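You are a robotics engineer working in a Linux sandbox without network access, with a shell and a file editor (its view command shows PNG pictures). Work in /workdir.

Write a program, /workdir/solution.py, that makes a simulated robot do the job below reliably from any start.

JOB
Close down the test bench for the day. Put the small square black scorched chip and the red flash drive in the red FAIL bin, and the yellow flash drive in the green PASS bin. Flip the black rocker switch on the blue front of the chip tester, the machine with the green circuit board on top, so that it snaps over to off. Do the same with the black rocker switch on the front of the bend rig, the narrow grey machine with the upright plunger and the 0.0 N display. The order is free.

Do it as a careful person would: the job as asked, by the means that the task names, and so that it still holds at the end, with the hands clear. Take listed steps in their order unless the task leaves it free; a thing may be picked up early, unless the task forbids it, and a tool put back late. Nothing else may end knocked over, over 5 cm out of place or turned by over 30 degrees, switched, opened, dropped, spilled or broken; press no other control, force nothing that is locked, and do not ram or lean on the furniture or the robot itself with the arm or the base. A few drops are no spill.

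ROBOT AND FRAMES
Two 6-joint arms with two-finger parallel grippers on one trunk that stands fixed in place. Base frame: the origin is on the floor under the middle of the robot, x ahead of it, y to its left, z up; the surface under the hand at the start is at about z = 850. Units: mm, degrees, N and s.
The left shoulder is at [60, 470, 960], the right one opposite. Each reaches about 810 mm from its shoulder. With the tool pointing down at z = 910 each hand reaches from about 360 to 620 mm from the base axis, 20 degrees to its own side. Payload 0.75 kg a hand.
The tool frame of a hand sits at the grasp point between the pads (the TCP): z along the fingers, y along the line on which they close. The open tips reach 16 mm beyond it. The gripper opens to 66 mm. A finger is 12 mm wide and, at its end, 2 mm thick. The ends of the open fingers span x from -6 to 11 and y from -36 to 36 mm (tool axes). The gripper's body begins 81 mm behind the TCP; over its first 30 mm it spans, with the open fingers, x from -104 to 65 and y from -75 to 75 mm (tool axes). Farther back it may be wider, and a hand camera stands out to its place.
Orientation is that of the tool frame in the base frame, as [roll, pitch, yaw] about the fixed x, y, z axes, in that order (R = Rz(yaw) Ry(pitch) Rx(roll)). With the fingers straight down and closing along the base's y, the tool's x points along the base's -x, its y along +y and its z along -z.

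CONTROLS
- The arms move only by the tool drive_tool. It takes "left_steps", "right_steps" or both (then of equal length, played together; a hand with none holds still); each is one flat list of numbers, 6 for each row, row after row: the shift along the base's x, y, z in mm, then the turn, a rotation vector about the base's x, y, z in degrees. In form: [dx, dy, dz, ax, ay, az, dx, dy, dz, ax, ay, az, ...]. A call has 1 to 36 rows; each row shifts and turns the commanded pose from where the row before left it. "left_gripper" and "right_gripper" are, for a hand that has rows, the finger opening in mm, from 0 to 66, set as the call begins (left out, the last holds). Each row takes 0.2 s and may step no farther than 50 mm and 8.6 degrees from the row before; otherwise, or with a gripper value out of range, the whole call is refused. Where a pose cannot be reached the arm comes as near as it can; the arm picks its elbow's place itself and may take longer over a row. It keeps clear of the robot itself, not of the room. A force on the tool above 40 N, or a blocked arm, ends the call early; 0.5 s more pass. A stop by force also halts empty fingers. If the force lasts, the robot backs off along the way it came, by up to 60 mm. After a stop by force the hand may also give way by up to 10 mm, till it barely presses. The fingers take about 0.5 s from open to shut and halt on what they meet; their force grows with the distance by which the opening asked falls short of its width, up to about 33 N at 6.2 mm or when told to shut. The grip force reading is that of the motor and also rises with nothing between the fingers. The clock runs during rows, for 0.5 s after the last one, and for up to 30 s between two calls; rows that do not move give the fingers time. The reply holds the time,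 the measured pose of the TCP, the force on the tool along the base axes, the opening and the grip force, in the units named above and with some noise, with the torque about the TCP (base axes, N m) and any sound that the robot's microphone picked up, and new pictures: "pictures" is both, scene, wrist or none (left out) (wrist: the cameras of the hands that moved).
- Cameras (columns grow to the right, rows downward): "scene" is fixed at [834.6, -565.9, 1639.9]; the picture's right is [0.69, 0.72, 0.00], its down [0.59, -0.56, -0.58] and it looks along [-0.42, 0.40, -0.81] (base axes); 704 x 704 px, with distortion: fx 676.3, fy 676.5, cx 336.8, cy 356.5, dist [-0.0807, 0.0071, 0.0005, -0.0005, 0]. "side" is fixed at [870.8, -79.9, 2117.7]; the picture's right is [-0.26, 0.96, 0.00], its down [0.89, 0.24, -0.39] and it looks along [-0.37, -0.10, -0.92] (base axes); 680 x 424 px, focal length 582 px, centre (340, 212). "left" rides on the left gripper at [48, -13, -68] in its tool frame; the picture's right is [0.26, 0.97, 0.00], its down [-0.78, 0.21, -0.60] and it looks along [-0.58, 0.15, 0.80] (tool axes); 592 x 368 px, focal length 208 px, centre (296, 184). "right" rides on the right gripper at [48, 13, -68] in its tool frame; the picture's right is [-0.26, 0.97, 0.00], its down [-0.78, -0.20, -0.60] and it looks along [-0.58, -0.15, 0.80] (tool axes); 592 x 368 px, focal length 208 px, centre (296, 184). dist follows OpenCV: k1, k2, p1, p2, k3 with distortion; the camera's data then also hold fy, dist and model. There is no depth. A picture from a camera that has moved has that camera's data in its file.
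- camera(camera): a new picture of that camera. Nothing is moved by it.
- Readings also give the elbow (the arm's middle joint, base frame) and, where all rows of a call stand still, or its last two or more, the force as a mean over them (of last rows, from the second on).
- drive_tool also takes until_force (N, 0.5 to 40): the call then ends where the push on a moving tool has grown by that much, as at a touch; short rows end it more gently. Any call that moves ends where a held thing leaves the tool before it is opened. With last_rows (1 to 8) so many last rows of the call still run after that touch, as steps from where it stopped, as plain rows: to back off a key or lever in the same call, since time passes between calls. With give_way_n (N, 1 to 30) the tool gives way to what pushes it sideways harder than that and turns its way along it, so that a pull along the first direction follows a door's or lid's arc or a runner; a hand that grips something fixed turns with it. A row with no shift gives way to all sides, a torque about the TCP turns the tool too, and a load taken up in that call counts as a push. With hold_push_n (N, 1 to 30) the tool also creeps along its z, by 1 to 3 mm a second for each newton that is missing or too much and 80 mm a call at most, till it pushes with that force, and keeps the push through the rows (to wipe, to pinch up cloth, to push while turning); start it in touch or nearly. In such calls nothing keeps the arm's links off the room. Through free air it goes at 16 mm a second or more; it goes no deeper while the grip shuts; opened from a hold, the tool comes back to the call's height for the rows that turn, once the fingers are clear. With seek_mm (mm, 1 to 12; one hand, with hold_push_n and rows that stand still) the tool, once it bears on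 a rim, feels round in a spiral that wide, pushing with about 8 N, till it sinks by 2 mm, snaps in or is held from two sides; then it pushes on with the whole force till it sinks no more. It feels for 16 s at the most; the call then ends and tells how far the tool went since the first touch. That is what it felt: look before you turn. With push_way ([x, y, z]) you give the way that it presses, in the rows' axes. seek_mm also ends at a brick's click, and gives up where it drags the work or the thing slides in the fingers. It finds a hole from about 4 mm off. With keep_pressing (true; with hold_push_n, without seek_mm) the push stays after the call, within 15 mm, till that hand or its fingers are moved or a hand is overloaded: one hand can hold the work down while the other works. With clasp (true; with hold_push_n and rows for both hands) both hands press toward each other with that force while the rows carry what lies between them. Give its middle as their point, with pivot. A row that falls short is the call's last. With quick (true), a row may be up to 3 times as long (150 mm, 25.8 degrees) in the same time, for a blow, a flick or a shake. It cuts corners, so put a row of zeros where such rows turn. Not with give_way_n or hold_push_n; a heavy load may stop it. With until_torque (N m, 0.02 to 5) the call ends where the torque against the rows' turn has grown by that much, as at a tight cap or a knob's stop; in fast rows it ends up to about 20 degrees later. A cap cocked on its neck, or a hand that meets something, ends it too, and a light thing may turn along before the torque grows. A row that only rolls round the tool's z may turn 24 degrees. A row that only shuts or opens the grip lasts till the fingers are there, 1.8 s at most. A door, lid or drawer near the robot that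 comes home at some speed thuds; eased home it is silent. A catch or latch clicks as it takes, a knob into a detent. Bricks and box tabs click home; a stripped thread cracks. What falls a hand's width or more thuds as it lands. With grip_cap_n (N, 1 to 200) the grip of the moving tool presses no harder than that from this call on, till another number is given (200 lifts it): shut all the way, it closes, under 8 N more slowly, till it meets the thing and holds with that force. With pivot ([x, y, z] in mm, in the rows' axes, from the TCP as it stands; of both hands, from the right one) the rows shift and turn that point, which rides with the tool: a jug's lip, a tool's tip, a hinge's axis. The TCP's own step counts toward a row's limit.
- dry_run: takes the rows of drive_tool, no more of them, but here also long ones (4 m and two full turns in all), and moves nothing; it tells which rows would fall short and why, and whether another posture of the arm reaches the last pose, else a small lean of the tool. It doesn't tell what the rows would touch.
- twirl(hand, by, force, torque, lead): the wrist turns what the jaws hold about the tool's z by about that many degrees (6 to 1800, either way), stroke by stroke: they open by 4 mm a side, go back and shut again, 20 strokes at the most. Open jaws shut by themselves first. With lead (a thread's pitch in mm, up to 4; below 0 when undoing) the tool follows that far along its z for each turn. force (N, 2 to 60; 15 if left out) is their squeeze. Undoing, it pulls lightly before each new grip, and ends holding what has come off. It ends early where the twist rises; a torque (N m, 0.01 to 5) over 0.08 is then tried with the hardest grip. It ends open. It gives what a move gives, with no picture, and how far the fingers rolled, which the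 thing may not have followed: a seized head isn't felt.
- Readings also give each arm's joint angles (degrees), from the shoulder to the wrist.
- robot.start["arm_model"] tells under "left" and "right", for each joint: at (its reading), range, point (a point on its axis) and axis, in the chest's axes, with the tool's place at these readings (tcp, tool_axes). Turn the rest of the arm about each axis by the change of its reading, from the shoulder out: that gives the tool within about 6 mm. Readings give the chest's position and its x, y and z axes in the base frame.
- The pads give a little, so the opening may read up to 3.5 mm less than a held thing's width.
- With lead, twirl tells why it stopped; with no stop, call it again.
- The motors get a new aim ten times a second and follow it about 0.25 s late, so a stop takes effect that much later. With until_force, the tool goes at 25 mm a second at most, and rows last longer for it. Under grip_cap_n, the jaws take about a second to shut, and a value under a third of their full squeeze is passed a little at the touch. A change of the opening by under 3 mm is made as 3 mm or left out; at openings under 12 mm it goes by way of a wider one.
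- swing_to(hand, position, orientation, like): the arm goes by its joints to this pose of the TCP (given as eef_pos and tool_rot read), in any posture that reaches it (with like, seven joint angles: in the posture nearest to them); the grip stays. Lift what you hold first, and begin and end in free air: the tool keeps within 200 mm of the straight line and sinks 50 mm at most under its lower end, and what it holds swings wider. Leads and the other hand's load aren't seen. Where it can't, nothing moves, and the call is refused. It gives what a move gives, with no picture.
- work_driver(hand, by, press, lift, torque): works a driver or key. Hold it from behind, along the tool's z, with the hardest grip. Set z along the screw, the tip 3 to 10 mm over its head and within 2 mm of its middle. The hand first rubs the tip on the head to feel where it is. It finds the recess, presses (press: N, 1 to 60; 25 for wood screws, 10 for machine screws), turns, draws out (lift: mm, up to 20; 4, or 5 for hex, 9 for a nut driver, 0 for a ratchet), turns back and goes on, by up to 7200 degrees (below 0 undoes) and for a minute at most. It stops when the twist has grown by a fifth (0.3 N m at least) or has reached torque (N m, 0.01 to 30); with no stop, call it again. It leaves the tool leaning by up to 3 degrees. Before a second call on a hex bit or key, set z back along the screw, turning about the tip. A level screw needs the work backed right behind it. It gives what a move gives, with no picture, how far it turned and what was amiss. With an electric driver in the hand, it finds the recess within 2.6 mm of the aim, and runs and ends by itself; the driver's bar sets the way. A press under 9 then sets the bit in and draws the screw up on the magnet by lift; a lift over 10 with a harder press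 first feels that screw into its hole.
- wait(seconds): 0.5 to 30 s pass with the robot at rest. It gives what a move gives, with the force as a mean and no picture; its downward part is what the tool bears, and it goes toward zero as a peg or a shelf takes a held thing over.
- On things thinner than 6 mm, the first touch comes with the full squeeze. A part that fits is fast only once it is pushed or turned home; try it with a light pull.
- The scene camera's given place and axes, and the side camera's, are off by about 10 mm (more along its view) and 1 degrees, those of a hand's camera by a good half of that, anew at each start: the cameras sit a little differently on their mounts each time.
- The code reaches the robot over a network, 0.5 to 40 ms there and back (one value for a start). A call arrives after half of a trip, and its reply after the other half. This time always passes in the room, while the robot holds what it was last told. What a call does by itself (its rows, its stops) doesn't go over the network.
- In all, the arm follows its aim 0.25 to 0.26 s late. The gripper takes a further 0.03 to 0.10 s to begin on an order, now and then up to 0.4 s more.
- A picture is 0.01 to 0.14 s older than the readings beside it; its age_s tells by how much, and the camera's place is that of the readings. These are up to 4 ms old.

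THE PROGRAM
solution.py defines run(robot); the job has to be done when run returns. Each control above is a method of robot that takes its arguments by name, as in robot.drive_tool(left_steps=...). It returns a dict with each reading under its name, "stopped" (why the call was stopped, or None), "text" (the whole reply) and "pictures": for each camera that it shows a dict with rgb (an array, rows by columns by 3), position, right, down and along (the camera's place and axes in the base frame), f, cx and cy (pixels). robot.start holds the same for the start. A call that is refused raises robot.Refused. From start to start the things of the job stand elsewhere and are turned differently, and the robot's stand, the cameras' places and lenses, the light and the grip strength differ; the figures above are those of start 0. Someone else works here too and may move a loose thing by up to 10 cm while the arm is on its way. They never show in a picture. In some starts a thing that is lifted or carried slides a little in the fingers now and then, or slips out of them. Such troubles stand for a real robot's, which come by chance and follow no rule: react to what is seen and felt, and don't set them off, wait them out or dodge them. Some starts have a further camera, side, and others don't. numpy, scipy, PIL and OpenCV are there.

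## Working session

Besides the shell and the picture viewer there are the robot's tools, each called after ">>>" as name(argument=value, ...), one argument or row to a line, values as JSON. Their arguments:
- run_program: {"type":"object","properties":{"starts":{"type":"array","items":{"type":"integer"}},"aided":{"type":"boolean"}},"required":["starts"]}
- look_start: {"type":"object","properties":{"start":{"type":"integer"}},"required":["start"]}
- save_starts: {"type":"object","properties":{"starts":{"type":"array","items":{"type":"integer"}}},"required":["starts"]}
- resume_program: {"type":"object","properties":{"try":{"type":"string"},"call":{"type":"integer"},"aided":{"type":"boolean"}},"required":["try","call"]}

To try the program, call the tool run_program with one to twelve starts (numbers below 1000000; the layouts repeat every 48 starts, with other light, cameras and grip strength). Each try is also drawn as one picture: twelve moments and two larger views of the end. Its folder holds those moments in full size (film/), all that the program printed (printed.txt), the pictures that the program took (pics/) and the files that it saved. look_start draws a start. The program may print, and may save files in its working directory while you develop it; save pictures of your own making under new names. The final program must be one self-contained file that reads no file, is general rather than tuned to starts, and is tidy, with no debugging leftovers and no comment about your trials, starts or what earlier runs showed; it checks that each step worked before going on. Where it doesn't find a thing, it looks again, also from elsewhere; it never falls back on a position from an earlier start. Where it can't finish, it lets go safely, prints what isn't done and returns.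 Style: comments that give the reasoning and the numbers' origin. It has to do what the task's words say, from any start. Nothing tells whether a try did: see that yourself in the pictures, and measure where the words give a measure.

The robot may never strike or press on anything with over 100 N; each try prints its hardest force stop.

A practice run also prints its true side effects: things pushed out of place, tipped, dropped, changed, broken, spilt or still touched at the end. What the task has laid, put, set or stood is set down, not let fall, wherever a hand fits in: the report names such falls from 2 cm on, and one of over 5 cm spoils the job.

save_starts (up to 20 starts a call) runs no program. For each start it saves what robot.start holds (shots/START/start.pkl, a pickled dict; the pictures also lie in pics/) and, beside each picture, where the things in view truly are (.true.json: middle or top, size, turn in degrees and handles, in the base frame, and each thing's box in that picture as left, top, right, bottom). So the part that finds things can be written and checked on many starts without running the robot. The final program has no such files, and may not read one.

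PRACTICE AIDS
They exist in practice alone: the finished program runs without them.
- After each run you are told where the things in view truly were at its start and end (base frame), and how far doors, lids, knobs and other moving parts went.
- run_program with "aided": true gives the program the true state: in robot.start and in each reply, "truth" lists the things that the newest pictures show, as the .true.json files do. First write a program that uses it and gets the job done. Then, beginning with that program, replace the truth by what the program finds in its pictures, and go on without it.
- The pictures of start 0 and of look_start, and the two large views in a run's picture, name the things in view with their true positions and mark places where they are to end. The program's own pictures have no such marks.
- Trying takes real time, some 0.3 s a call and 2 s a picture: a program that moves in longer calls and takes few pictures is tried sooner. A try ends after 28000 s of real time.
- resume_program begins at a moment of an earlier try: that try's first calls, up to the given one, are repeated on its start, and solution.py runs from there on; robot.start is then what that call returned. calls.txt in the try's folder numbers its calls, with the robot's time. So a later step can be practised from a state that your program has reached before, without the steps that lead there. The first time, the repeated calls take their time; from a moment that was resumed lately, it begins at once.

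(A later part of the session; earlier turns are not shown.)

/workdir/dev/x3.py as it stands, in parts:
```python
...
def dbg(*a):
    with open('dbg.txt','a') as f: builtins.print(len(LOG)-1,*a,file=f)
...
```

>>> run_program(
  starts=[0,1,2,3,4,5,54,7,8,9],
)

```text
start 0: the program ran to its end; ended at 1102 s after 723 calls; force stops 0; side effects: none; picture: runs/010_start0/film.png
truly, at the start (base frame, mm): chip tester power switch middle [739.0, -152.0, 888.0], turned to 7.0 degrees (shut -7.0, open 7.0); bend rig power switch middle [755.0, -385.0, 883.0], turned to 7.0 degrees (shut -7.0, open 7.0); flash drive middle [282.0, -280.0, 855.0], turned 124.0 degrees; fail bin middle [398.0, -372.0, 875.0], turned -160.0 degrees; flash drive middle [476.0, -247.0, 855.0], turned -8.0 degrees; pass bin middle [323.0, 10.0, 875.0], turned 142.0 degrees; scorched chip middle [562.0, -230.0, 852.0], turned -172.0 degrees; flash module middle [555.0, -495.0, 851.0], turned -81.0 degrees; test board middle [565.0, -349.0, 852.0], turned -83.0 degrees; flash module middle [609.0, -486.0, 851.0], turned -92.0 degrees; memory card middle [567.0, -594.0, 852.0], turned -76.0 degrees; test bench drives drawer middle [372.0, -155.0, 667.0], slid to 0.0 (shut 0.0, open 380.0); test board middle [670.0, -347.0, 852.0], turned -90.0 degrees; memory module middle [681.0, -506.0, 852.0], turned -84.0 degrees; bend rig zero button middle [754.0, -343.0, 894.0], slid to -0.0 (shut 0.0, open 2.0); cleanroom wiper middle [611.0, -720.0, 853.0], its own corners [[551.0, -673.0, 851.0], [550.0, -679.0, 851.0], [555.0, -680.0, 852.0], [561.0, -676.0, 854.0]], 30% lying open
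truly, at the end (base frame, mm): chip tester power switch middle [739.0, -152.0, 888.0], turned to -7.0 degrees (shut -7.0, open 7.0); bend rig power switch middle [755.0, -385.0, 883.0], turned to -7.0 degrees (shut -7.0, open 7.0); flash drive middle [513.0, -8.0, 855.0], turned -60.0 degrees; fail bin middle [398.0, -372.0, 875.0], turned -160.0 degrees; flash drive middle [331.0, 11.0, 858.0], turned -13.0 degrees; pass bin middle [323.0, 10.0, 875.0], turned 142.0 degrees; scorched chip middle [399.0, -372.0, 855.0], turned -164.0 degrees; flash module middle [555.0, -495.0, 851.0], turned -81.0 degrees; test board middle [565.0, -349.0, 852.0], turned -83.0 degrees; memory card middle [567.0, -594.0, 852.0], turned -76.0 degrees; flash module middle [609.0, -486.0, 851.0], turned -92.0 degrees; memory module middle [681.0, -506.0, 852.0], turned -84.0 degrees; test board middle [670.0, -347.0, 852.0], turned -90.0 degrees; cleanroom wiper middle [611.0, -720.0, 853.0], its own corners [[551.0, -673.0, 851.0], [550.0, -679.0, 851.0], [555.0, -680.0, 852.0], [561.0, -676.0, 854.0]], 30% lying open; log book middle [641.0, 215.0, 874.0], turned -84.0 degrees
truly, parts that move: chip tester power switch turns from -7 (shut) to 7 (open) degrees: 7 at the start, -7 to 7 on the way, -7 at the end; bend rig power switch turns from -7 (shut) to 7 (open) degrees: 7 at the start, -7 to 7 on the way, -7 at the end; test bench drives drawer slides from 0 (shut) to 380 (open) mm: 0 at the start, 0 to 0 on the way, 0 at the end; bend rig zero button slides from 0 (shut) to 2 (open) mm: -0 at the start, -0 to -0 on the way, -0 at the end; bend rig ram slides from 0 (shut) to 20 (open) mm: -0 at the start, -0 to -0 on the way, -0 at the end; chip tester start button slides from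 0 (shut) to 2 (open) mm: -0 at the start, -0 to -0 on the way, -0 at the end; chip tester test dial turns from -30 (shut) to 30 (open) degrees: -30 at the start, -30 to -30 on the way, -30 at the end; test bench modules drawer slides from 0 (shut) to 380 (open) mm: 0 at the start, 0 to 0 on the way, 0 at the end
Setback: the red flash drive has moved.
Setback: the right hand has no room to take the red flash drive.
Not done: the red flash drive is not seen in the FAIL bin.

start 1: the program ran to its end; ended at 408 s after 240 calls; force stops 0; side effects: none; picture: runs/010_start1/film.png
truly, at the start (base frame, mm): chip tester power switch middle [762.0, -261.0, 888.0], turned to 7.0 degrees (shut -7.0, open 7.0); bend rig power switch middle [739.0, -493.0, 883.0], turned to 7.0 degrees (shut -7.0, open 7.0); flash drive middle [511.0, -323.0, 855.0], turned 108.0 degrees; fail bin middle [407.0, -503.0, 875.0], turned 75.0 degrees; flash drive middle [412.0, -354.0, 855.0], turned 143.0 degrees; pass bin middle [467.0, -77.0, 875.0], turned -123.0 degrees; scorched chip middle [632.0, -308.0, 852.0], turned -142.0 degrees; test board middle [578.0, -441.0, 852.0], turned -93.0 degrees; flash module middle [544.0, -583.0, 851.0], turned -91.0 degrees; test bench drives drawer middle [400.0, -202.0, 667.0], slid to 0.0 (shut 0.0, open 380.0); flash module middle [599.0, -584.0, 851.0], turned -102.0 degrees; memory card middle [539.0, -683.0, 852.0], turned -86.0 degrees
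truly, at the end (base frame, mm): chip tester power switch middle [762.0, -261.0, 888.0], turned to -6.9 degrees (shut -7.0, open 7.0); bend rig power switch middle [739.0, -493.0, 883.0], turned to -7.0 degrees (shut -7.0, open 7.0); flash drive middle [435.0, -521.0, 859.0], turned -160.0 degrees; fail bin middle [407.0, -503.0, 875.0], turned 75.0 degrees; flash drive middle [464.0, -82.0, 858.0], turned -121.0 degrees; pass bin middle [467.0, -77.0, 875.0], turned -123.0 degrees; scorched chip middle [410.0, -504.0, 855.0], turned -110.0 degrees; flash module middle [544.0, -583.0, 851.0], turned -91.0 degrees; test board middle [578.0, -441.0, 852.0], turned -93.0 degrees; flash module middle [599.0, -584.0, 851.0], turned -102.0 degrees; memory card middle [539.0, -683.0, 852.0], turned -86.0 degrees; test board middle [682.0, -456.0, 852.0], turned -100.0 degrees; memory module middle [666.0, -615.0, 852.0], turned -94.0 degrees; bend rig zero button middle [745.0, -452.0, 894.0], slid to -0.0 (shut 0.0, open 2.0); cleanroom wiper middle [541.0, -799.0, 853.0], its own corners [[490.0, -743.0, 851.0], [487.0, -748.0, 851.0], [492.0, -751.0, 852.0], [499.0, -747.0, 854.0]], 30% lying open
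truly, parts that move: chip tester power switch turns from -7 (shut) to 7 (open) degrees: 7 at the start, -6.9 to 7 on the way, -6.9 at the end; bend rig power switch turns from -7 (shut) to 7 (open) degrees: 7 at the start, -7 to 7 on the way, -7 at the end; test bench drives drawer slides from 0 (shut) to 380 (open) mm: 0 at the start, 0 to 0 on the way, 0 at the end; bend rig zero button slides from 0 (shut) to 2 (open) mm: -0 at the start, -0 to -0 on the way, -0 at the end; bend rig ram slides from 0 (shut) to 20 (open) mm: -0 at the start, -0 to -0 on the way, -0 at the end; chip tester start button slides from 0 (shut) to 2 (open) mm: -0 at the start, -0 to -0 on the way, -0 at the end; chip tester test dial turns from -30 (shut) to 30 (open) degrees: -30 at the start, -30 to -30 on the way, -30 at the end; chip tester socket lid turns from 0 (shut) to 105 (open) degrees: -0 at the start, -0 to -0 on the way, -0 at the end
The bench is closed down.

start 2: the program ran to its end; ended at 786 s after 437 calls; force stops 0; side effects: none; picture: runs/010_start2/film.png
truly, at the start (base frame, mm): chip tester power switch middle [720.0, 411.0, 888.0], turned to 7.0 degrees (shut -7.0, open 7.0); bend rig power switch middle [730.0, 178.0, 883.0], turned to 7.0 degrees (shut -7.0, open 7.0); flash drive middle [327.0, 285.0, 855.0], turned 85.0 degrees; fail bin middle [342.0, 79.0, 875.0], turned 14.0 degrees; flash drive middle [477.0, 291.0, 855.0], turned 0.0 degrees; pass bin middle [422.0, 631.0, 875.0], turned -24.0 degrees; scorched chip middle [585.0, 349.0, 852.0], turned -90.0 degrees; solid-state drive middle [608.0, -417.0, 855.0], turned 1.0 degrees; solid-state drive middle [612.0, -522.0, 855.0], turned 2.0 degrees; antistatic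 foam pad middle [593.0, -643.0, 863.0]; solid-state drive middle [603.0, -312.0, 855.0], turned 4.0 degrees; drive copier mode dial middle [678.0, -501.0, 891.0], turned to -60.0 degrees (shut -60.0, open 60.0); drive copier start button middle [689.0, -565.0, 896.0], slid to -0.0 (shut 0.0, open 2.0); drive copier stop button middle [691.0, -607.0, 896.0], slid to -0.0 (shut 0.0, open 2.0); solvent dispenser middle [712.0, -293.0, 894.0], turned -88.0 degrees; drive copier power switch middle [692.0, -679.0, 885.0], turned to 7.0 degrees (shut -7.0, open 7.0)
truly, at the end (base frame, mm): chip tester power switch middle [720.0, 411.0, 888.0], turned to -6.9 degrees (shut -7.0, open 7.0); bend rig power switch middle [730.0, 178.0, 883.0], turned to -7.0 degrees (shut -7.0, open 7.0); flash drive middle [334.0, 71.0, 861.0], turned -114.0 degrees; fail bin middle [342.0, 79.0, 875.0], turned 14.0 degrees; flash drive middle [428.0, 626.0, 858.0], turned -21.0 degrees; pass bin middle [422.0, 631.0, 875.0], turned -24.0 degrees; scorched chip middle [341.0, 78.0, 855.0], turned -84.0 degrees; solid-state drive middle [608.0, -417.0, 855.0], turned 1.0 degrees; solid-state drive middle [612.0, -522.0, 855.0], turned 2.0 degrees; antistatic foam pad middle [593.0, -643.0, 863.0]; solid-state drive middle [603.0, -312.0, 855.0], turned 4.0 degrees; drive copier mode dial middle [678.0, -501.0, 891.0], turned to -60.0 degrees (shut -60.0, open 60.0); drive copier start button middle [689.0, -565.0, 896.0], slid to -0.0 (shut 0.0, open 2.0); test board middle [566.0, 207.0, 852.0], turned -85.0 degrees; chip tester test dial middle [710.0, 521.0, 894.0], turned to -30.0 degrees (shut -30.0, open 30.0); drive copier stop button middle [691.0, -607.0, 896.0], slid to -0.0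 (shut 0.0, open 2.0)
truly, parts that move: chip tester power switch turns from -7 (shut) to 7 (open) degrees: 7 at the start, -6.9 to 7 on the way, -6.9 at the end; bend rig power switch turns from -7 (shut) to 7 (open) degrees: 7 at the start, -7 to 7 on the way, -7 at the end; drive copier mode dial turns from -60 (shut) to 60 (open) degrees: -60 at the start, -60 to -60 on the way, -60 at the end; drive copier start button slides from 0 (shut) to 2 (open) mm: -0 at the start, -0 to -0 on the way, -0 at the end; drive copier stop button slides from 0 (shut) to 2 (open) mm: -0 at the start, -0 to -0 on the way, -0 at the end; drive copier power switch turns from -7 (shut) to 7 (open) degrees: 7 at the start, 7 to 7 on the way, 7 at the end; chip tester test dial turns from -30 (shut) to 30 (open) degrees: -30 at the start, -30 to -30 on the way, -30 at the end; chip tester start button slides from 0 (shut) to 2 (open) mm: -0 at the start, -0 to -0 on the way, -0 at the end
Setback: the scorched chip is not where it was thought to be.
Setback: the right hand has no room to take the scorched chip.
Setback: the right hand has no room to take the scorched chip.
Setback: the scorched chip is not where it was thought to be.
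Setback: the scorched chip is not where it was thought to be.
Setback: the scorched chip is not where it was thought to be.
Setback: the scorched chip is not where it was thought to be.
Setback: the scorched chip is not where it was thought to be.
Setback: the scorched chip is not where it was thought to be.
Setback: the scorched chip is not where it was thought to be.
Not done: the scorched chip is not seen in the FAIL bin.

start 3: the program ran to its end; ended at 375 s after 228 calls; force stops 1, the hardest at 40 N; side effects: none; picture: runs/010_start3/film.png
truly, at the start (base frame, mm): chip tester power switch middle [691.0, 117.0, 888.0], turned to 7.0 degrees (shut -7.0, open 7.0); bend rig power switch middle [689.0, -116.0, 883.0], turned to 7.0 degrees (shut -7.0, open 7.0); flash drive middle [436.0, 50.0, 855.0], turned -139.0 degrees; fail bin middle [308.0, -233.0, 875.0], turned 79.0 degrees; flash drive middle [284.0, 103.0, 855.0], turned 110.0 degrees; pass bin middle [281.0, 220.0, 875.0], turned 98.0 degrees; scorched chip middle [534.0, 64.0, 852.0], turned 98.0 degrees; flash module middle [481.0, -224.0, 851.0], turned -85.0 degrees; test board middle [502.0, -79.0, 852.0], turned -87.0 degrees; flash module middle [536.0, -219.0, 851.0], turned -96.0 degrees; memory card middle [486.0, -324.0, 852.0], turned -80.0 degrees; test board middle [607.0, -85.0, 852.0], turned -94.0 degrees; memory module middle [606.0, -245.0, 852.0], turned -88.0 degrees; test bench drives drawer middle [325.0, 142.0, 667.0], slid to 0.0 (shut 0.0, open 380.0); bend rig zero button middle [691.0, -75.0, 894.0], slid to -0.0 (shut 0.0, open 2.0); cleanroom wiper middle [521.0, -440.0, 853.0], its own corners [[464.0, -389.0, 851.0], [463.0,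 -394.0, 851.0], [467.0, -396.0, 852.0], [474.0, -392.0, 854.0]], 30% lying open
truly, at the end (base frame, mm): chip tester power switch middle [691.0, 117.0, 888.0], turned to -7.0 degrees (shut -7.0, open 7.0); bend rig power switch middle [689.0, -116.0, 883.0], turned to -7.0 degrees (shut -7.0, open 7.0); flash drive middle [338.0, -237.0, 859.0], turned 163.0 degrees; fail bin middle [308.0, -233.0, 875.0], turned 79.0 degrees; flash drive middle [283.0, 225.0, 858.0], turned 102.0 degrees; pass bin middle [281.0, 220.0, 875.0], turned 98.0 degrees; scorched chip middle [309.0, -232.0, 855.0], turned 164.0 degrees; cleanroom wiper middle [521.0, -440.0, 853.0], its own corners [[464.0, -389.0, 851.0], [463.0, -394.0, 851.0], [467.0, -396.0, 852.0], [474.0, -392.0, 854.0]], 30% lying open; memory card middle [486.0, -324.0, 852.0], turned -80.0 degrees; solid-state drive middle [514.0, -599.0, 855.0], turned 2.0 degrees; log book middle [622.0, 491.0, 874.0], turned -89.0 degrees; log book middle [621.0, 491.0, 858.0], turned -88.0 degrees; solvent dispenser middle [624.0, -585.0, 894.0], turned -90.0 degrees; flash module middle [481.0, -224.0, 851.0], turned -85.0 degrees; solid-state drive middle [513.0, -704.0, 855.0], turned -1.0 degrees; antistatic brush middle [645.0, -429.0, 857.0], turned -87.0 degrees
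truly, parts that move: chip tester power switch turns from -7 (shut) to 7 (open) degrees: 7 at the start, -7 to 7 on the way, -7 at the end; bend rig power switch turns from -7 (shut) to 7 (open) degrees: 7 at the start, -7 to 7 on the way, -7 at the end; test bench drives drawer slides from 0 (shut) to 380 (open) mm: 0 at the start, 0 to 0 on the way, 0 at the end; bend rig zero button slides from 0 (shut) to 2 (open) mm: -0 at the start, -0 to -0 on the way, -0 at the end; chip tester test dial turns from -30 (shut) to 30 (open) degrees: -30 at the start, -30 to -30 on the way, -30 at the end; chip tester start button slides from 0 (shut) to 2 (open) mm: -0 at the start, -0 to -0 on the way, -0 at the end; chip tester socket lid turns from 0 (shut) to 105 (open) degrees: -0 at the start, -0 to -0 on the way, -0 at the end; desiccator door turns from 0 (shut) to 105 (open) degrees: 0 at the start, 0 to 0 on the way, 0 at the end
Setback: the fingers missed the scorched chip.
The bench is closed down.

start 4: the program ran to its end; ended at 313 s after 181 calls; force stops 0; side effects: none; picture: runs/010_start4/film.png
truly, at the start (base frame, mm): chip tester power switch middle [719.0, 130.0, 888.0], turned to 7.0 degrees (shut -7.0, open 7.0); bend rig power switch middle [710.0, -103.0, 883.0], turned to 7.0 degrees (shut -7.0, open 7.0); flash drive middle [353.0, 138.0, 855.0], turned -58.0 degrees; fail bin middle [310.0, -82.0, 875.0], turned 131.0 degrees; flash drive middle [445.0, 62.0, 855.0], turned 115.0 degrees; pass bin middle [411.0, 338.0, 875.0], turned 77.0 degrees; scorched chip middle [537.0, 70.0, 852.0], turned -104.0 degrees; flash module middle [498.0, -215.0, 851.0], turned -87.0 degrees; test board middle [524.0, -71.0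, 852.0], turned -89.0 degrees; flash module middle [553.0, -212.0, 851.0], turned -98.0 degrees; memory card middle [499.0, -315.0, 852.0], turned -82.0 degrees; test board middle [629.0, -80.0, 852.0], turned -96.0 degrees; memory module middle [622.0, -240.0, 852.0], turned -90.0 degrees; cleanroom wiper middle [531.0, -421.0, 853.0], its own corners [[477.0, -368.0, 851.0], [475.0, -373.0, 851.0], [479.0, -375.0, 852.0], [486.0, -372.0, 854.0]], 30% lying open; bend rig zero button middle [714.0, -61.0, 894.0], slid to -0.0 (shut 0.0, open 2.0); plastic tweezers middle [670.0, 74.0, 854.0], turned -84.0 degrees
truly, at the end (base frame, mm): chip tester power switch middle [719.0, 130.0, 888.0], turned to -7.0 degrees (shut -7.0, open 7.0); bend rig power switch middle [710.0, -103.0, 883.0], turned to -7.0 degrees (shut -7.0, open 7.0); flash drive middle [287.0, -113.0, 858.0], turned -76.0 degrees; fail bin middle [310.0, -82.0, 875.0], turned 131.0 degrees; flash drive middle [411.0, 343.0, 858.0], turned 100.0 degrees; pass bin middle [411.0, 338.0, 875.0], turned 77.0 degrees; scorched chip middle [311.0, -80.0, 855.0], turned -138.0 degrees; cleanroom wiper middle [531.0, -421.0, 853.0], its own corners [[477.0, -368.0, 851.0], [475.0, -373.0, 851.0], [479.0, -375.0, 852.0], [486.0, -372.0, 854.0]], 30% lying open; solid-state drive middle [519.0, -591.0, 855.0], turned 0.0 degrees; memory card middle [499.0, -315.0, 852.0], turned -82.0 degrees; solvent dispenser middle [629.0, -580.0, 894.0], turned -92.0 degrees; solid-state drive middle [514.0, -696.0, 855.0], turned -3.0 degrees; log book middle [662.0, 506.0, 874.0], turned -90.0 degrees; antistatic brush middle [655.0, -425.0, 857.0], turned -89.0 degrees; log book middle [661.0, 506.0, 858.0], turned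 -90.0 degrees; flash module middle [498.0, -215.0, 851.0], turned -87.0 degrees
truly, parts that move: chip tester power switch turns from -7 (shut) to 7 (open) degrees: 7 at the start, -7 to 7 on the way, -7 at the end; bend rig power switch turns from -7 (shut) to 7 (open) degrees: 7 at the start, -7 to 7 on the way, -7 at the end; bend rig zero button slides from 0 (shut) to 2 (open) mm: -0 at the start, -0 to -0 on the way, -0 at the end; chip tester test dial turns from -30 (shut) to 30 (open) degrees: -30 at the start, -30 to -30 on the way, -30 at the end; chip tester start button slides from 0 (shut) to 2 (open) mm: -0 at the start, -0 to -0 on the way, -0 at the end; desiccator nitrogen valve turns from 0 (shut) to 90 (open) degrees: -0 at the start, -0 to -0 on the way, -0 at the end; desiccator door turns from 0 (shut) to 105 (open) degrees: 0 at the start, 0 to 0 on the way, 0 at the end; desiccator power switch turns from -7 (shut) to 7 (open) degrees: 7 at the start, 7 to 7 on the way, 7 at the end
The bench is closed down.

start 5: the program ran to its end; ended at 755 s after 513 calls; force stops 0; side effects: none; picture: runs/010_start5/film.png
truly, at the start (base frame, mm): chip tester power switch middle [712.0, 127.0, 888.0], turned to 7.0 degrees (shut -7.0, open 7.0); bend rig power switch middle [719.0, -106.0, 883.0], turned to 7.0 degrees (shut -7.0, open 7.0); flash drive middle [449.0, 129.0, 855.0], turned -6.0 degrees; fail bin middle [378.0, -4.0, 875.0], turned -86.0 degrees; flash drive middle [585.0, 112.0, 855.0], turned 102.0 degrees; pass bin middle [495.0, 293.0, 875.0], turned 4.0 degrees; scorched chip middle [552.0, 48.0, 852.0], turned -127.0 degrees; test board middle [556.0, -75.0, 852.0], turned -85.0 degrees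; flash module middle [540.0, -221.0, 851.0], turned -83.0 degrees; flash module middle [595.0, -214.0, 851.0], turned -94.0 degrees; memory card middle [547.0, -320.0, 852.0], turned -78.0 degrees
truly, at the end (base frame, mm): chip tester power switch middle [712.0, 127.0, 888.0], turned to -7.0 degrees (shut -7.0, open 7.0); bend rig power switch middle [719.0, -106.0, 883.0], turned to -6.9 degrees (shut -7.0, open 7.0); flash drive middle [361.0, -12.0, 858.0], turned -84.0 degrees; fail bin middle [378.0, -4.0, 875.0], turned -86.0 degrees; flash drive middle [495.0, 293.0, 858.0], turned 159.0 degrees; pass bin middle [495.0, 293.0, 875.0], turned 4.0 degrees; scorched chip middle [625.0, 37.0, 852.0], turned -124.0 degrees; cleanroom wiper middle [562.0, -435.0, 853.0], its own corners [[504.0, -386.0, 851.0], [502.0, -392.0, 851.0], [507.0, -393.0, 852.0], [514.0, -389.0, 854.0]], 30% lying open; memory card middle [547.0, -320.0, 852.0], turned -78.0 degrees; log book middle [630.0, 498.0, 874.0], turned -87.0 degrees; solid-state drive middle [585.0, -594.0, 855.0], turned 4.0 degrees; log book middle [629.0, 498.0, 858.0], turned -86.0 degrees; flash module middle [540.0, -221.0, 851.0], turned -83.0 degrees; solid-state drive middle [588.0, -699.0, 855.0], turned 1.0 degrees; solvent dispenser middle [695.0, -576.0, 894.0], turned -88.0 degrees; desiccator door middle [763.0, -391.0, 1114.0], turned to 0.0 degrees (shut 0.0, open 105.0)
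truly, parts that move: chip tester power switch turns from -7 (shut) to 7 (open) degrees: 7 at the start, -7 to 7 on the way, -7 at the end; bend rig power switch turns from -7 (shut) to 7 (open) degrees: 7 at the start, -6.9 to 7 on the way, -6.9 at the end; chip tester test dial turns from -30 (shut) to 30 (open) degrees: -30 at the start, -30 to -30 on the way, -30 at the end; chip tester start button slides from 0 (shut) to 2 (open) mm: -0 at the start, -0 to -0 on the way, -0 at the end; test bench drives drawer slides from 0 (shut) to 380 (open) mm: 0 at the start, 0 to 0 on the way, 0 at the end; chip tester socket lid turns from 0 (shut) to 105 (open) degrees: -0 at the start, -0 to -0 on the way, -0 at the end; bend rig zero button slides from 0 (shut) to 2 (open) mm: -0 at the start, -0 to -0 on the way, -0 at the end; bend rig ram slides from 0 (shut) to 20 (open) mm: -0 at the start, -0 to -0 on the way, -0 at the end
Setback: the scorched chip has moved.
Setback: the scorched chip has moved.
Setback: the scorched chip has moved.
Setback: the scorched chip has moved.
Setback: the scorched chip has moved.
Setback: the scorched chip has moved.
Setback: the scorched chip has moved.
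Setback: the scorched chip has moved.
Setback: the scorched chip has moved.
Setback: the scorched chip has moved.
Setback: the scorched chip has moved.
Setback: the scorched chip has moved.
Setback: the scorched chip has moved.
Setback: the scorched chip has moved.
Setback: the scorched chip has moved.
Setback: the scorched chip has moved.
Setback: the fingers missed the scorched chip.
Setback: the scorched chip has moved.
Setback: the scorched chip has moved.
Setback: the scorched chip has moved.
Not done: the scorched chip is not seen in the FAIL bin.

start 54: the program ran to its end; ended at 420 s after 261 calls; force stops 0; side effects: none; picture: runs/010_start54/film.png
truly, at the start (base frame, mm): chip tester power switch middle [768.0, -81.0, 888.0], turned to 7.0 degrees (shut -7.0, open 7.0); bend rig power switch middle [786.0, -314.0, 883.0], turned to 7.0 degrees (shut -7.0, open 7.0); flash drive middle [365.0, -166.0, 855.0], turned -130.0 degrees; fail bin middle [395.0, -338.0, 875.0], turned 74.0 degrees; flash drive middle [544.0, -192.0, 855.0], turned 73.0 degrees; pass bin middle [396.0, 49.0, 875.0], turned -114.0 degrees; scorched chip middle [588.0, -179.0, 852.0], turned 132.0 degrees; flash module middle [608.0, -437.0, 851.0], turned -81.0 degrees; test board middle [618.0, -291.0, 852.0], turned -83.0 degrees; flash module middle [663.0, -428.0, 851.0], turned -92.0 degrees; memory card middle [621.0, -536.0, 852.0], turned -76.0 degrees; test bench drives drawer middle [401.0, -86.0, 667.0], slid to 0.0 (shut 0.0, open 380.0); test board middle [723.0, -288.0, 852.0], turned -90.0 degrees; memory module middle [735.0, -447.0, 852.0], turned -84.0 degrees; chip tester test dial middle [754.0, 28.0, 894.0], turned to -30.0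 degrees (shut -30.0, open 30.0); cleanroom wiper middle [645.0, -650.0, 853.0], its own corners [[584.0, -604.0, 851.0], [583.0, -609.0, 851.0], [588.0, -611.0, 852.0], [594.0, -606.0, 854.0]], 30% lying open
truly, at the end (base frame, mm): chip tester power switch middle [768.0, -81.0, 888.0], turned to -7.0 degrees (shut -7.0, open 7.0); bend rig power switch middle [786.0, -314.0, 883.0], turned to -7.0 degrees (shut -7.0, open 7.0); flash drive middle [376.0, -334.0, 860.0], turned -177.0 degrees; fail bin middle [395.0, -338.0, 875.0], turned 74.0 degrees; flash drive middle [385.0, 67.0, 858.0], turned 67.0 degrees; pass bin middle [396.0, 49.0, 875.0], turned -114.0 degrees; scorched chip middle [398.0, -339.0, 855.0], turned 157.0 degrees; flash module middle [608.0, -437.0, 851.0], turned -81.0 degrees; memory card middle [621.0, -536.0, 852.0], turned -76.0 degrees; flash module middle [663.0, -428.0, 851.0], turned -92.0 degrees; test board middle [618.0, -291.0, 852.0], turned -83.0 degrees; cleanroom wiper middle [645.0, -650.0, 853.0], its own corners [[584.0, -604.0, 851.0], [583.0, -609.0, 851.0], [588.0, -611.0, 852.0], [594.0, -606.0, 854.0]], 30% lying open; log book middle [669.0, 286.0, 874.0], turned -84.0 degrees; log book middle [668.0, 286.0, 858.0], turned -83.0 degrees; memory module middle [735.0, -447.0, 852.0], turned -84.0 degrees
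truly, parts that move: chip tester power switch turns from -7 (shut) to 7 (open) degrees: 7 at the start, -7 to 7 on the way, -7 at the end; bend rig power switch turns from -7 (shut) to 7 (open) degrees: 7 at the start, -7 to 7 on the way, -7 at the end; test bench drives drawer slides from 0 (shut) to 380 (open) mm: 0 at the start, 0 to 0 on the way, 0 at the end; chip tester test dial turns from -30 (shut) to 30 (open) degrees: -30 at the start, -30 to -30 on the way, -30 at the end; bend rig zero button slides from 0 (shut) to 2 (open) mm: -0 at the start, -0 to -0 on the way, -0 at the end; bend rig ram slides from 0 (shut) to 20 (open) mm: -0 at the start, -0 to -0 on the way, -0 at the end; chip tester start button slides from 0 (shut) to 2 (open) mm: -0 at the start, -0 to -0 on the way, -0 at the end; desiccator door turns from 0 (shut) to 105 (open) degrees: 0 at the start, 0 to 0 on the way, 0 at the end
Setback: the scorched chip is not where it was thought to be.
Setback: the right hand has no room to take the scorched chip.
Setback: the right hand has no room to take the scorched chip.
Setback: the right hand has no room to take the scorched chip.
Setback: the right hand has no room to take the scorched chip.
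Setback: the right hand has no room to take the scorched chip.
Setback: the right hand has no room to take the scorched chip.
Setback: the right hand has no room to take the scorched chip.
Setback: the right hand has no room to take the scorched chip.
Setback: the right hand has no room to take the scorched chip.
Not done: the scorched chip is not seen in the FAIL bin.

start 7: the program ran to its end; ended at 757 s after 472 calls; force stops 1, the hardest at 40 N; side effects: none; picture: runs/010_start7/film.png
truly, at the start (base frame, mm): chip tester power switch middle [751.0, -170.0, 888.0], turned to 7.0 degrees (shut -7.0, open 7.0); bend rig power switch middle [775.0, -401.0, 883.0], turned to 7.0 degrees (shut -7.0, open 7.0); flash drive middle [429.0, -348.0, 855.0], turned 106.0 degrees; fail bin middle [442.0, -484.0, 875.0], turned 109.0 degrees; flash drive middle [361.0, -251.0, 855.0], turned -108.0 degrees; pass bin middle [414.0, 60.0, 875.0], turned 160.0 degrees; scorched chip middle [579.0, -244.0, 852.0], turned -36.0 degrees; test board middle [606.0, -383.0, 852.0], turned -81.0 degrees; flash module middle [601.0, -529.0, 851.0], turned -79.0 degrees; log book middle [641.0, 194.0, 874.0], turned -82.0 degrees; log book middle [641.0, 194.0, 858.0], turned -82.0 degrees; test bench drives drawer middle [384.0, -185.0, 667.0], slid to 0.0 (shut 0.0, open 380.0); flash module middle [655.0, -519.0, 851.0], turned -90.0 degrees; test board middle [711.0, -377.0, 852.0], turned -88.0 degrees
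truly, at the end (base frame, mm): chip tester power switch middle [751.0, -170.0, 888.0], turned to -7.0 degrees (shut -7.0, open 7.0); bend rig power switch middle [775.0, -401.0, 883.0], turned to -7.0 degrees (shut -7.0, open 7.0); flash drive middle [434.0, -488.0, 861.0], turned 12.0 degrees; fail bin middle [442.0, -484.0, 875.0], turned 109.0 degrees; flash drive middle [414.0, 68.0, 858.0], turned 149.0 degrees; pass bin middle [414.0, 60.0, 875.0], turned 160.0 degrees; scorched chip middle [443.0, -483.0, 855.0], turned -153.0 degrees; flash module middle [601.0, -529.0, 851.0], turned -79.0 degrees; test board middle [606.0, -383.0, 852.0], turned -81.0 degrees; memory card middle [616.0, -628.0, 852.0], turned -74.0 degrees; flash module middle [655.0, -519.0, 851.0], turned -90.0 degrees; log book middle [641.0, 194.0, 874.0], turned -82.0 degrees; test board middle [711.0, -377.0, 852.0], turned -88.0 degrees; log book middle [641.0, 194.0, 858.0], turned -82.0 degrees; memory module middle [727.0, -536.0, 852.0], turned -82.0 degrees
truly, parts that move: chip tester power switch turns from -7 (shut) to 7 (open) degrees: 7 at the start, -7 to 7 on the way, -7 at the end; bend rig power switch turns from -7 (shut) to 7 (open) degrees: 7 at the start, -7 to 7 on the way, -7 at the end; test bench drives drawer slides from 0 (shut) to 380 (open) mm: 0 at the start, 0 to 0 on the way, 0 at the end; bend rig zero button slides from 0 (shut) to 2 (open) mm: -0 at the start, -0 to -0 on the way, -0 at the end; chip tester start button slides from 0 (shut) to 2 (open) mm: -0 at the start, -0 to -0 on the way, -0 at the end; bend rig ram slides from 0 (shut) to 20 (open) mm: -0 at the start, -0 to -0 on the way, -0 at the end; chip tester test dial turns from -30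 (shut) to 30 (open) degrees: -30 at the start, -30 to -30 on the way, -30 at the end; chip tester socket lid turns from 0 (shut) to 105 (open) degrees: -0 at the start, -0 to -0 on the way, -0 at the end
Setback: the scorched chip has moved.
Setback: the scorched chip is not where it was thought to be.
Setback: the scorched chip is not where it was thought to be.
Setback: the right hand has no room to take the scorched chip.
Setback: the right hand has no room to take the scorched chip.
Setback: the right hand has no room to take the scorched chip.
Setback: the right hand has no room to take the scorched chip.
Setback: the right hand has no room to take the scorched chip.
Setback: the right hand has no room to take the scorched chip.
Setback: the right hand has no room to take the scorched chip.
Setback: the right hand has no room to take the scorched chip.
Not done: the scorched chip is not seen in the FAIL bin.

start 8: the program ran to its end; ended at 823 s after 521 calls; force stops 1, the hardest at 40 N; side effects: none; picture: runs/010_start8/film.png
truly, at the start (base frame, mm): chip tester power switch middle [727.0, -141.0, 888.0], turned to 7.0 degrees (shut -7.0, open 7.0); bend rig power switch middle [725.0, -374.0, 883.0], turned to 7.0 degrees (shut -7.0, open 7.0); flash drive middle [361.0, -141.0, 855.0], turned 78.0 degrees; fail bin middle [359.0, -426.0, 875.0], turned 63.0 degrees; flash drive middle [505.0, -217.0, 855.0], turned -71.0 degrees; pass bin middle [518.0, 1.0, 875.0], turned -172.0 degrees; scorched chip middle [583.0, -226.0, 852.0], turned 142.0 degrees; flash module middle [542.0, -482.0, 851.0], turned -85.0 degrees; test board middle [563.0, -337.0, 852.0], turned -87.0 degrees; flash module middle [597.0, -477.0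, 851.0], turned -96.0 degrees; memory card middle [546.0, -582.0, 852.0], turned -80.0 degrees; test board middle [668.0, -343.0, 852.0], turned -94.0 degrees; memory module middle [667.0, -503.0, 852.0], turned -88.0 degrees; log book middle [658.0, 233.0, 874.0], turned -89.0 degrees; log book middle [657.0, 233.0, 858.0], turned -88.0 degrees; bend rig zero button middle [727.0, -333.0, 894.0], slid to -0.0 (shut 0.0, open 2.0)
truly, at the end (base frame, mm): chip tester power switch middle [727.0, -141.0, 888.0], turned to -7.0 degrees (shut -7.0, open 7.0); bend rig power switch middle [725.0, -374.0, 883.0], turned to -6.9 degrees (shut -7.0, open 7.0); flash drive middle [346.0, -393.0, 858.0], turned 24.0 degrees; fail bin middle [359.0, -426.0, 875.0], turned 63.0 degrees; flash drive middle [514.0, 0.0, 858.0], turned 173.0 degrees; pass bin middle [518.0, 1.0, 875.0], turned -172.0 degrees; scorched chip middle [360.0, -430.0, 855.0], turned 145.0 degrees; flash module middle [542.0, -482.0, 851.0], turned -85.0 degrees; memory card middle [546.0, -582.0, 852.0], turned -80.0 degrees; flash module middle [597.0, -477.0, 851.0], turned -96.0 degrees; test board middle [563.0, -337.0, 852.0], turned -87.0 degrees; cleanroom wiper middle [556.0, -697.0, 853.0], its own corners [[500.0, -646.0, 851.0], [498.0, -652.0, 851.0], [503.0, -654.0, 852.0], [510.0, -650.0, 854.0]], 30% lying open; memory module middle [667.0, -503.0, 852.0], turned -88.0 degrees; test board middle [668.0, -343.0, 852.0], turned -94.0 degrees; bend rig zero button middle [727.0, -333.0, 894.0], slid to -0.0 (shut 0.0, open 2.0); log book middle [658.0, 233.0, 874.0], turned -89.0 degrees
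truly, parts that move: chip tester power switch turns from -7 (shut) to 7 (open) degrees: 7 at the start, -7 to 7 on the way, -7 at the end; bend rig power switch turns from -7 (shut) to 7 (open) degrees: 7 at the start, -6.9 to 7 on the way, -6.9 at the end; bend rig zero button slides from 0 (shut) to 2 (open) mm: -0 at the start, -0 to -0 on the way, -0 at the end; bend rig ram slides from 0 (shut) to 20 (open) mm: -0 at the start, -0 to -0 on the way, -0 at the end; chip tester start button slides from 0 (shut) to 2 (open) mm: -0 at the start, -0 to -0 on the way, -0 at the end; chip tester test dial turns from -30 (shut) to 30 (open) degrees: -30 at the start, -30 to -30 on the way, -30 at the end; desiccator door turns from 0 (shut) to 105 (open) degrees: 0 at the start, 0 to 0 on the way, 0 at the end; test bench drives drawer slides from 0 (shut) to 380 (open) mm: 0 at the start, 0 to 0 on the way, 0 at the end
The bench is closed down.

start 9: the program ran to its end; ended at 365 s after 231 calls; force stops 0; side effects: none; picture: runs/010_start9/film.png
truly, at the start (base frame, mm): chip tester power switch middle [745.0, 372.0, 888.0], turned to 7.0 degrees (shut -7.0, open 7.0); bend rig power switch middle [737.0, 139.0, 883.0], turned to 7.0 degrees (shut -7.0, open 7.0); flash drive middle [435.0, 302.0, 855.0], turned -2.0 degrees; fail bin middle [382.0, 125.0, 875.0], turned 26.0 degrees; flash drive middle [508.0, 387.0, 855.0], turned -166.0 degrees; pass bin middle [420.0, 544.0, 875.0], turned -123.0 degrees; scorched chip middle [528.0, 292.0, 852.0], turned -51.0 degrees; solid-state drive middle [545.0, -434.0, 855.0], turned -3.0 degrees; solid-state drive middle [542.0, -539.0, 855.0], turned -2.0 degrees; solid-state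 drive middle [549.0, -329.0, 855.0], turned 0.0 degrees; drive copier mode dial middle [633.0, -534.0, 891.0], turned to -60.0 degrees (shut -60.0, open 60.0); antistatic foam pad middle [537.0, -669.0, 863.0]; drive copier start button middle [639.0, -598.0, 896.0], slid to -0.0 (shut 0.0, open 2.0); drive copier stop button middle [637.0, -640.0, 896.0], slid to -0.0 (shut 0.0, open 2.0); solvent dispenser middle [659.0, -318.0, 894.0], turned -92.0 degrees; drive copier power switch middle [633.0, -712.0, 885.0], turned to 7.0 degrees (shut -7.0, open 7.0)
truly, at the end (base frame, mm): chip tester power switch middle [745.0, 372.0, 888.0], turned to -7.0 degrees (shut -7.0, open 7.0); bend rig power switch middle [737.0, 139.0, 883.0], turned to -7.0 degrees (shut -7.0, open 7.0); flash drive middle [372.0, 160.0, 858.0], turned 43.0 degrees; fail bin middle [382.0, 125.0, 875.0], turned 26.0 degrees; flash drive middle [419.0, 537.0, 858.0], turned -126.0 degrees; pass bin middle [420.0, 544.0, 875.0], turned -123.0 degrees; scorched chip middle [382.0, 123.0, 855.0], turned 13.0 degrees; solid-state drive middle [545.0, -434.0, 855.0], turned -3.0 degrees; solid-state drive middle [542.0, -539.0, 855.0], turned -2.0 degrees; solid-state drive middle [549.0, -329.0, 855.0], turned 0.0 degrees; drive copier mode dial middle [633.0, -534.0, 891.0], turned to -60.0 degrees (shut -60.0, open 60.0); antistatic foam pad middle [537.0, -669.0, 863.0]; drive copier start button middle [639.0, -598.0, 896.0], slid to -0.0 (shut 0.0, open 2.0); drive copier stop button middle [637.0, -640.0, 896.0], slid to -0.0 (shut 0.0, open 2.0); solvent dispenser middle [659.0, -318.0, 894.0], turned -92.0 degrees; test board middle [552.0, 191.0, 852.0], turned -89.0 degrees
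truly, parts that move: chip tester power switch turns from -7 (shut) to 7 (open) degrees: 7 at the start, -7 to 7 on the way, -7 at the end; bend rig power switch turns from -7 (shut) to 7 (open) degrees: 7 at the start, -7 to 7 on the way, -7 at the end; drive copier mode dial turns from -60 (shut) to 60 (open) degrees: -60 at the start, -60 to -60 on the way, -60 at the end; drive copier start button slides from 0 (shut) to 2 (open) mm: -0 at the start, -0 to -0 on the way, -0 at the end; drive copier stop button slides from 0 (shut) to 2 (open) mm: -0 at the start, -0 to -0 on the way, -0 at the end; drive copier power switch turns from -7 (shut) to 7 (open) degrees: 7 at the start, 7 to 7 on the way, 7 at the end; bend rig zero button slides from 0 (shut) to 2 (open) mm: -0 at the start, -0 to -0 on the way, -0 at the end; chip tester start button slides from 0 (shut) to 2 (open) mm: -0 at the start, -0 to -0 on the way, -0 at the end
Setback: the scorched chip has moved.
The bench is closed down.
```

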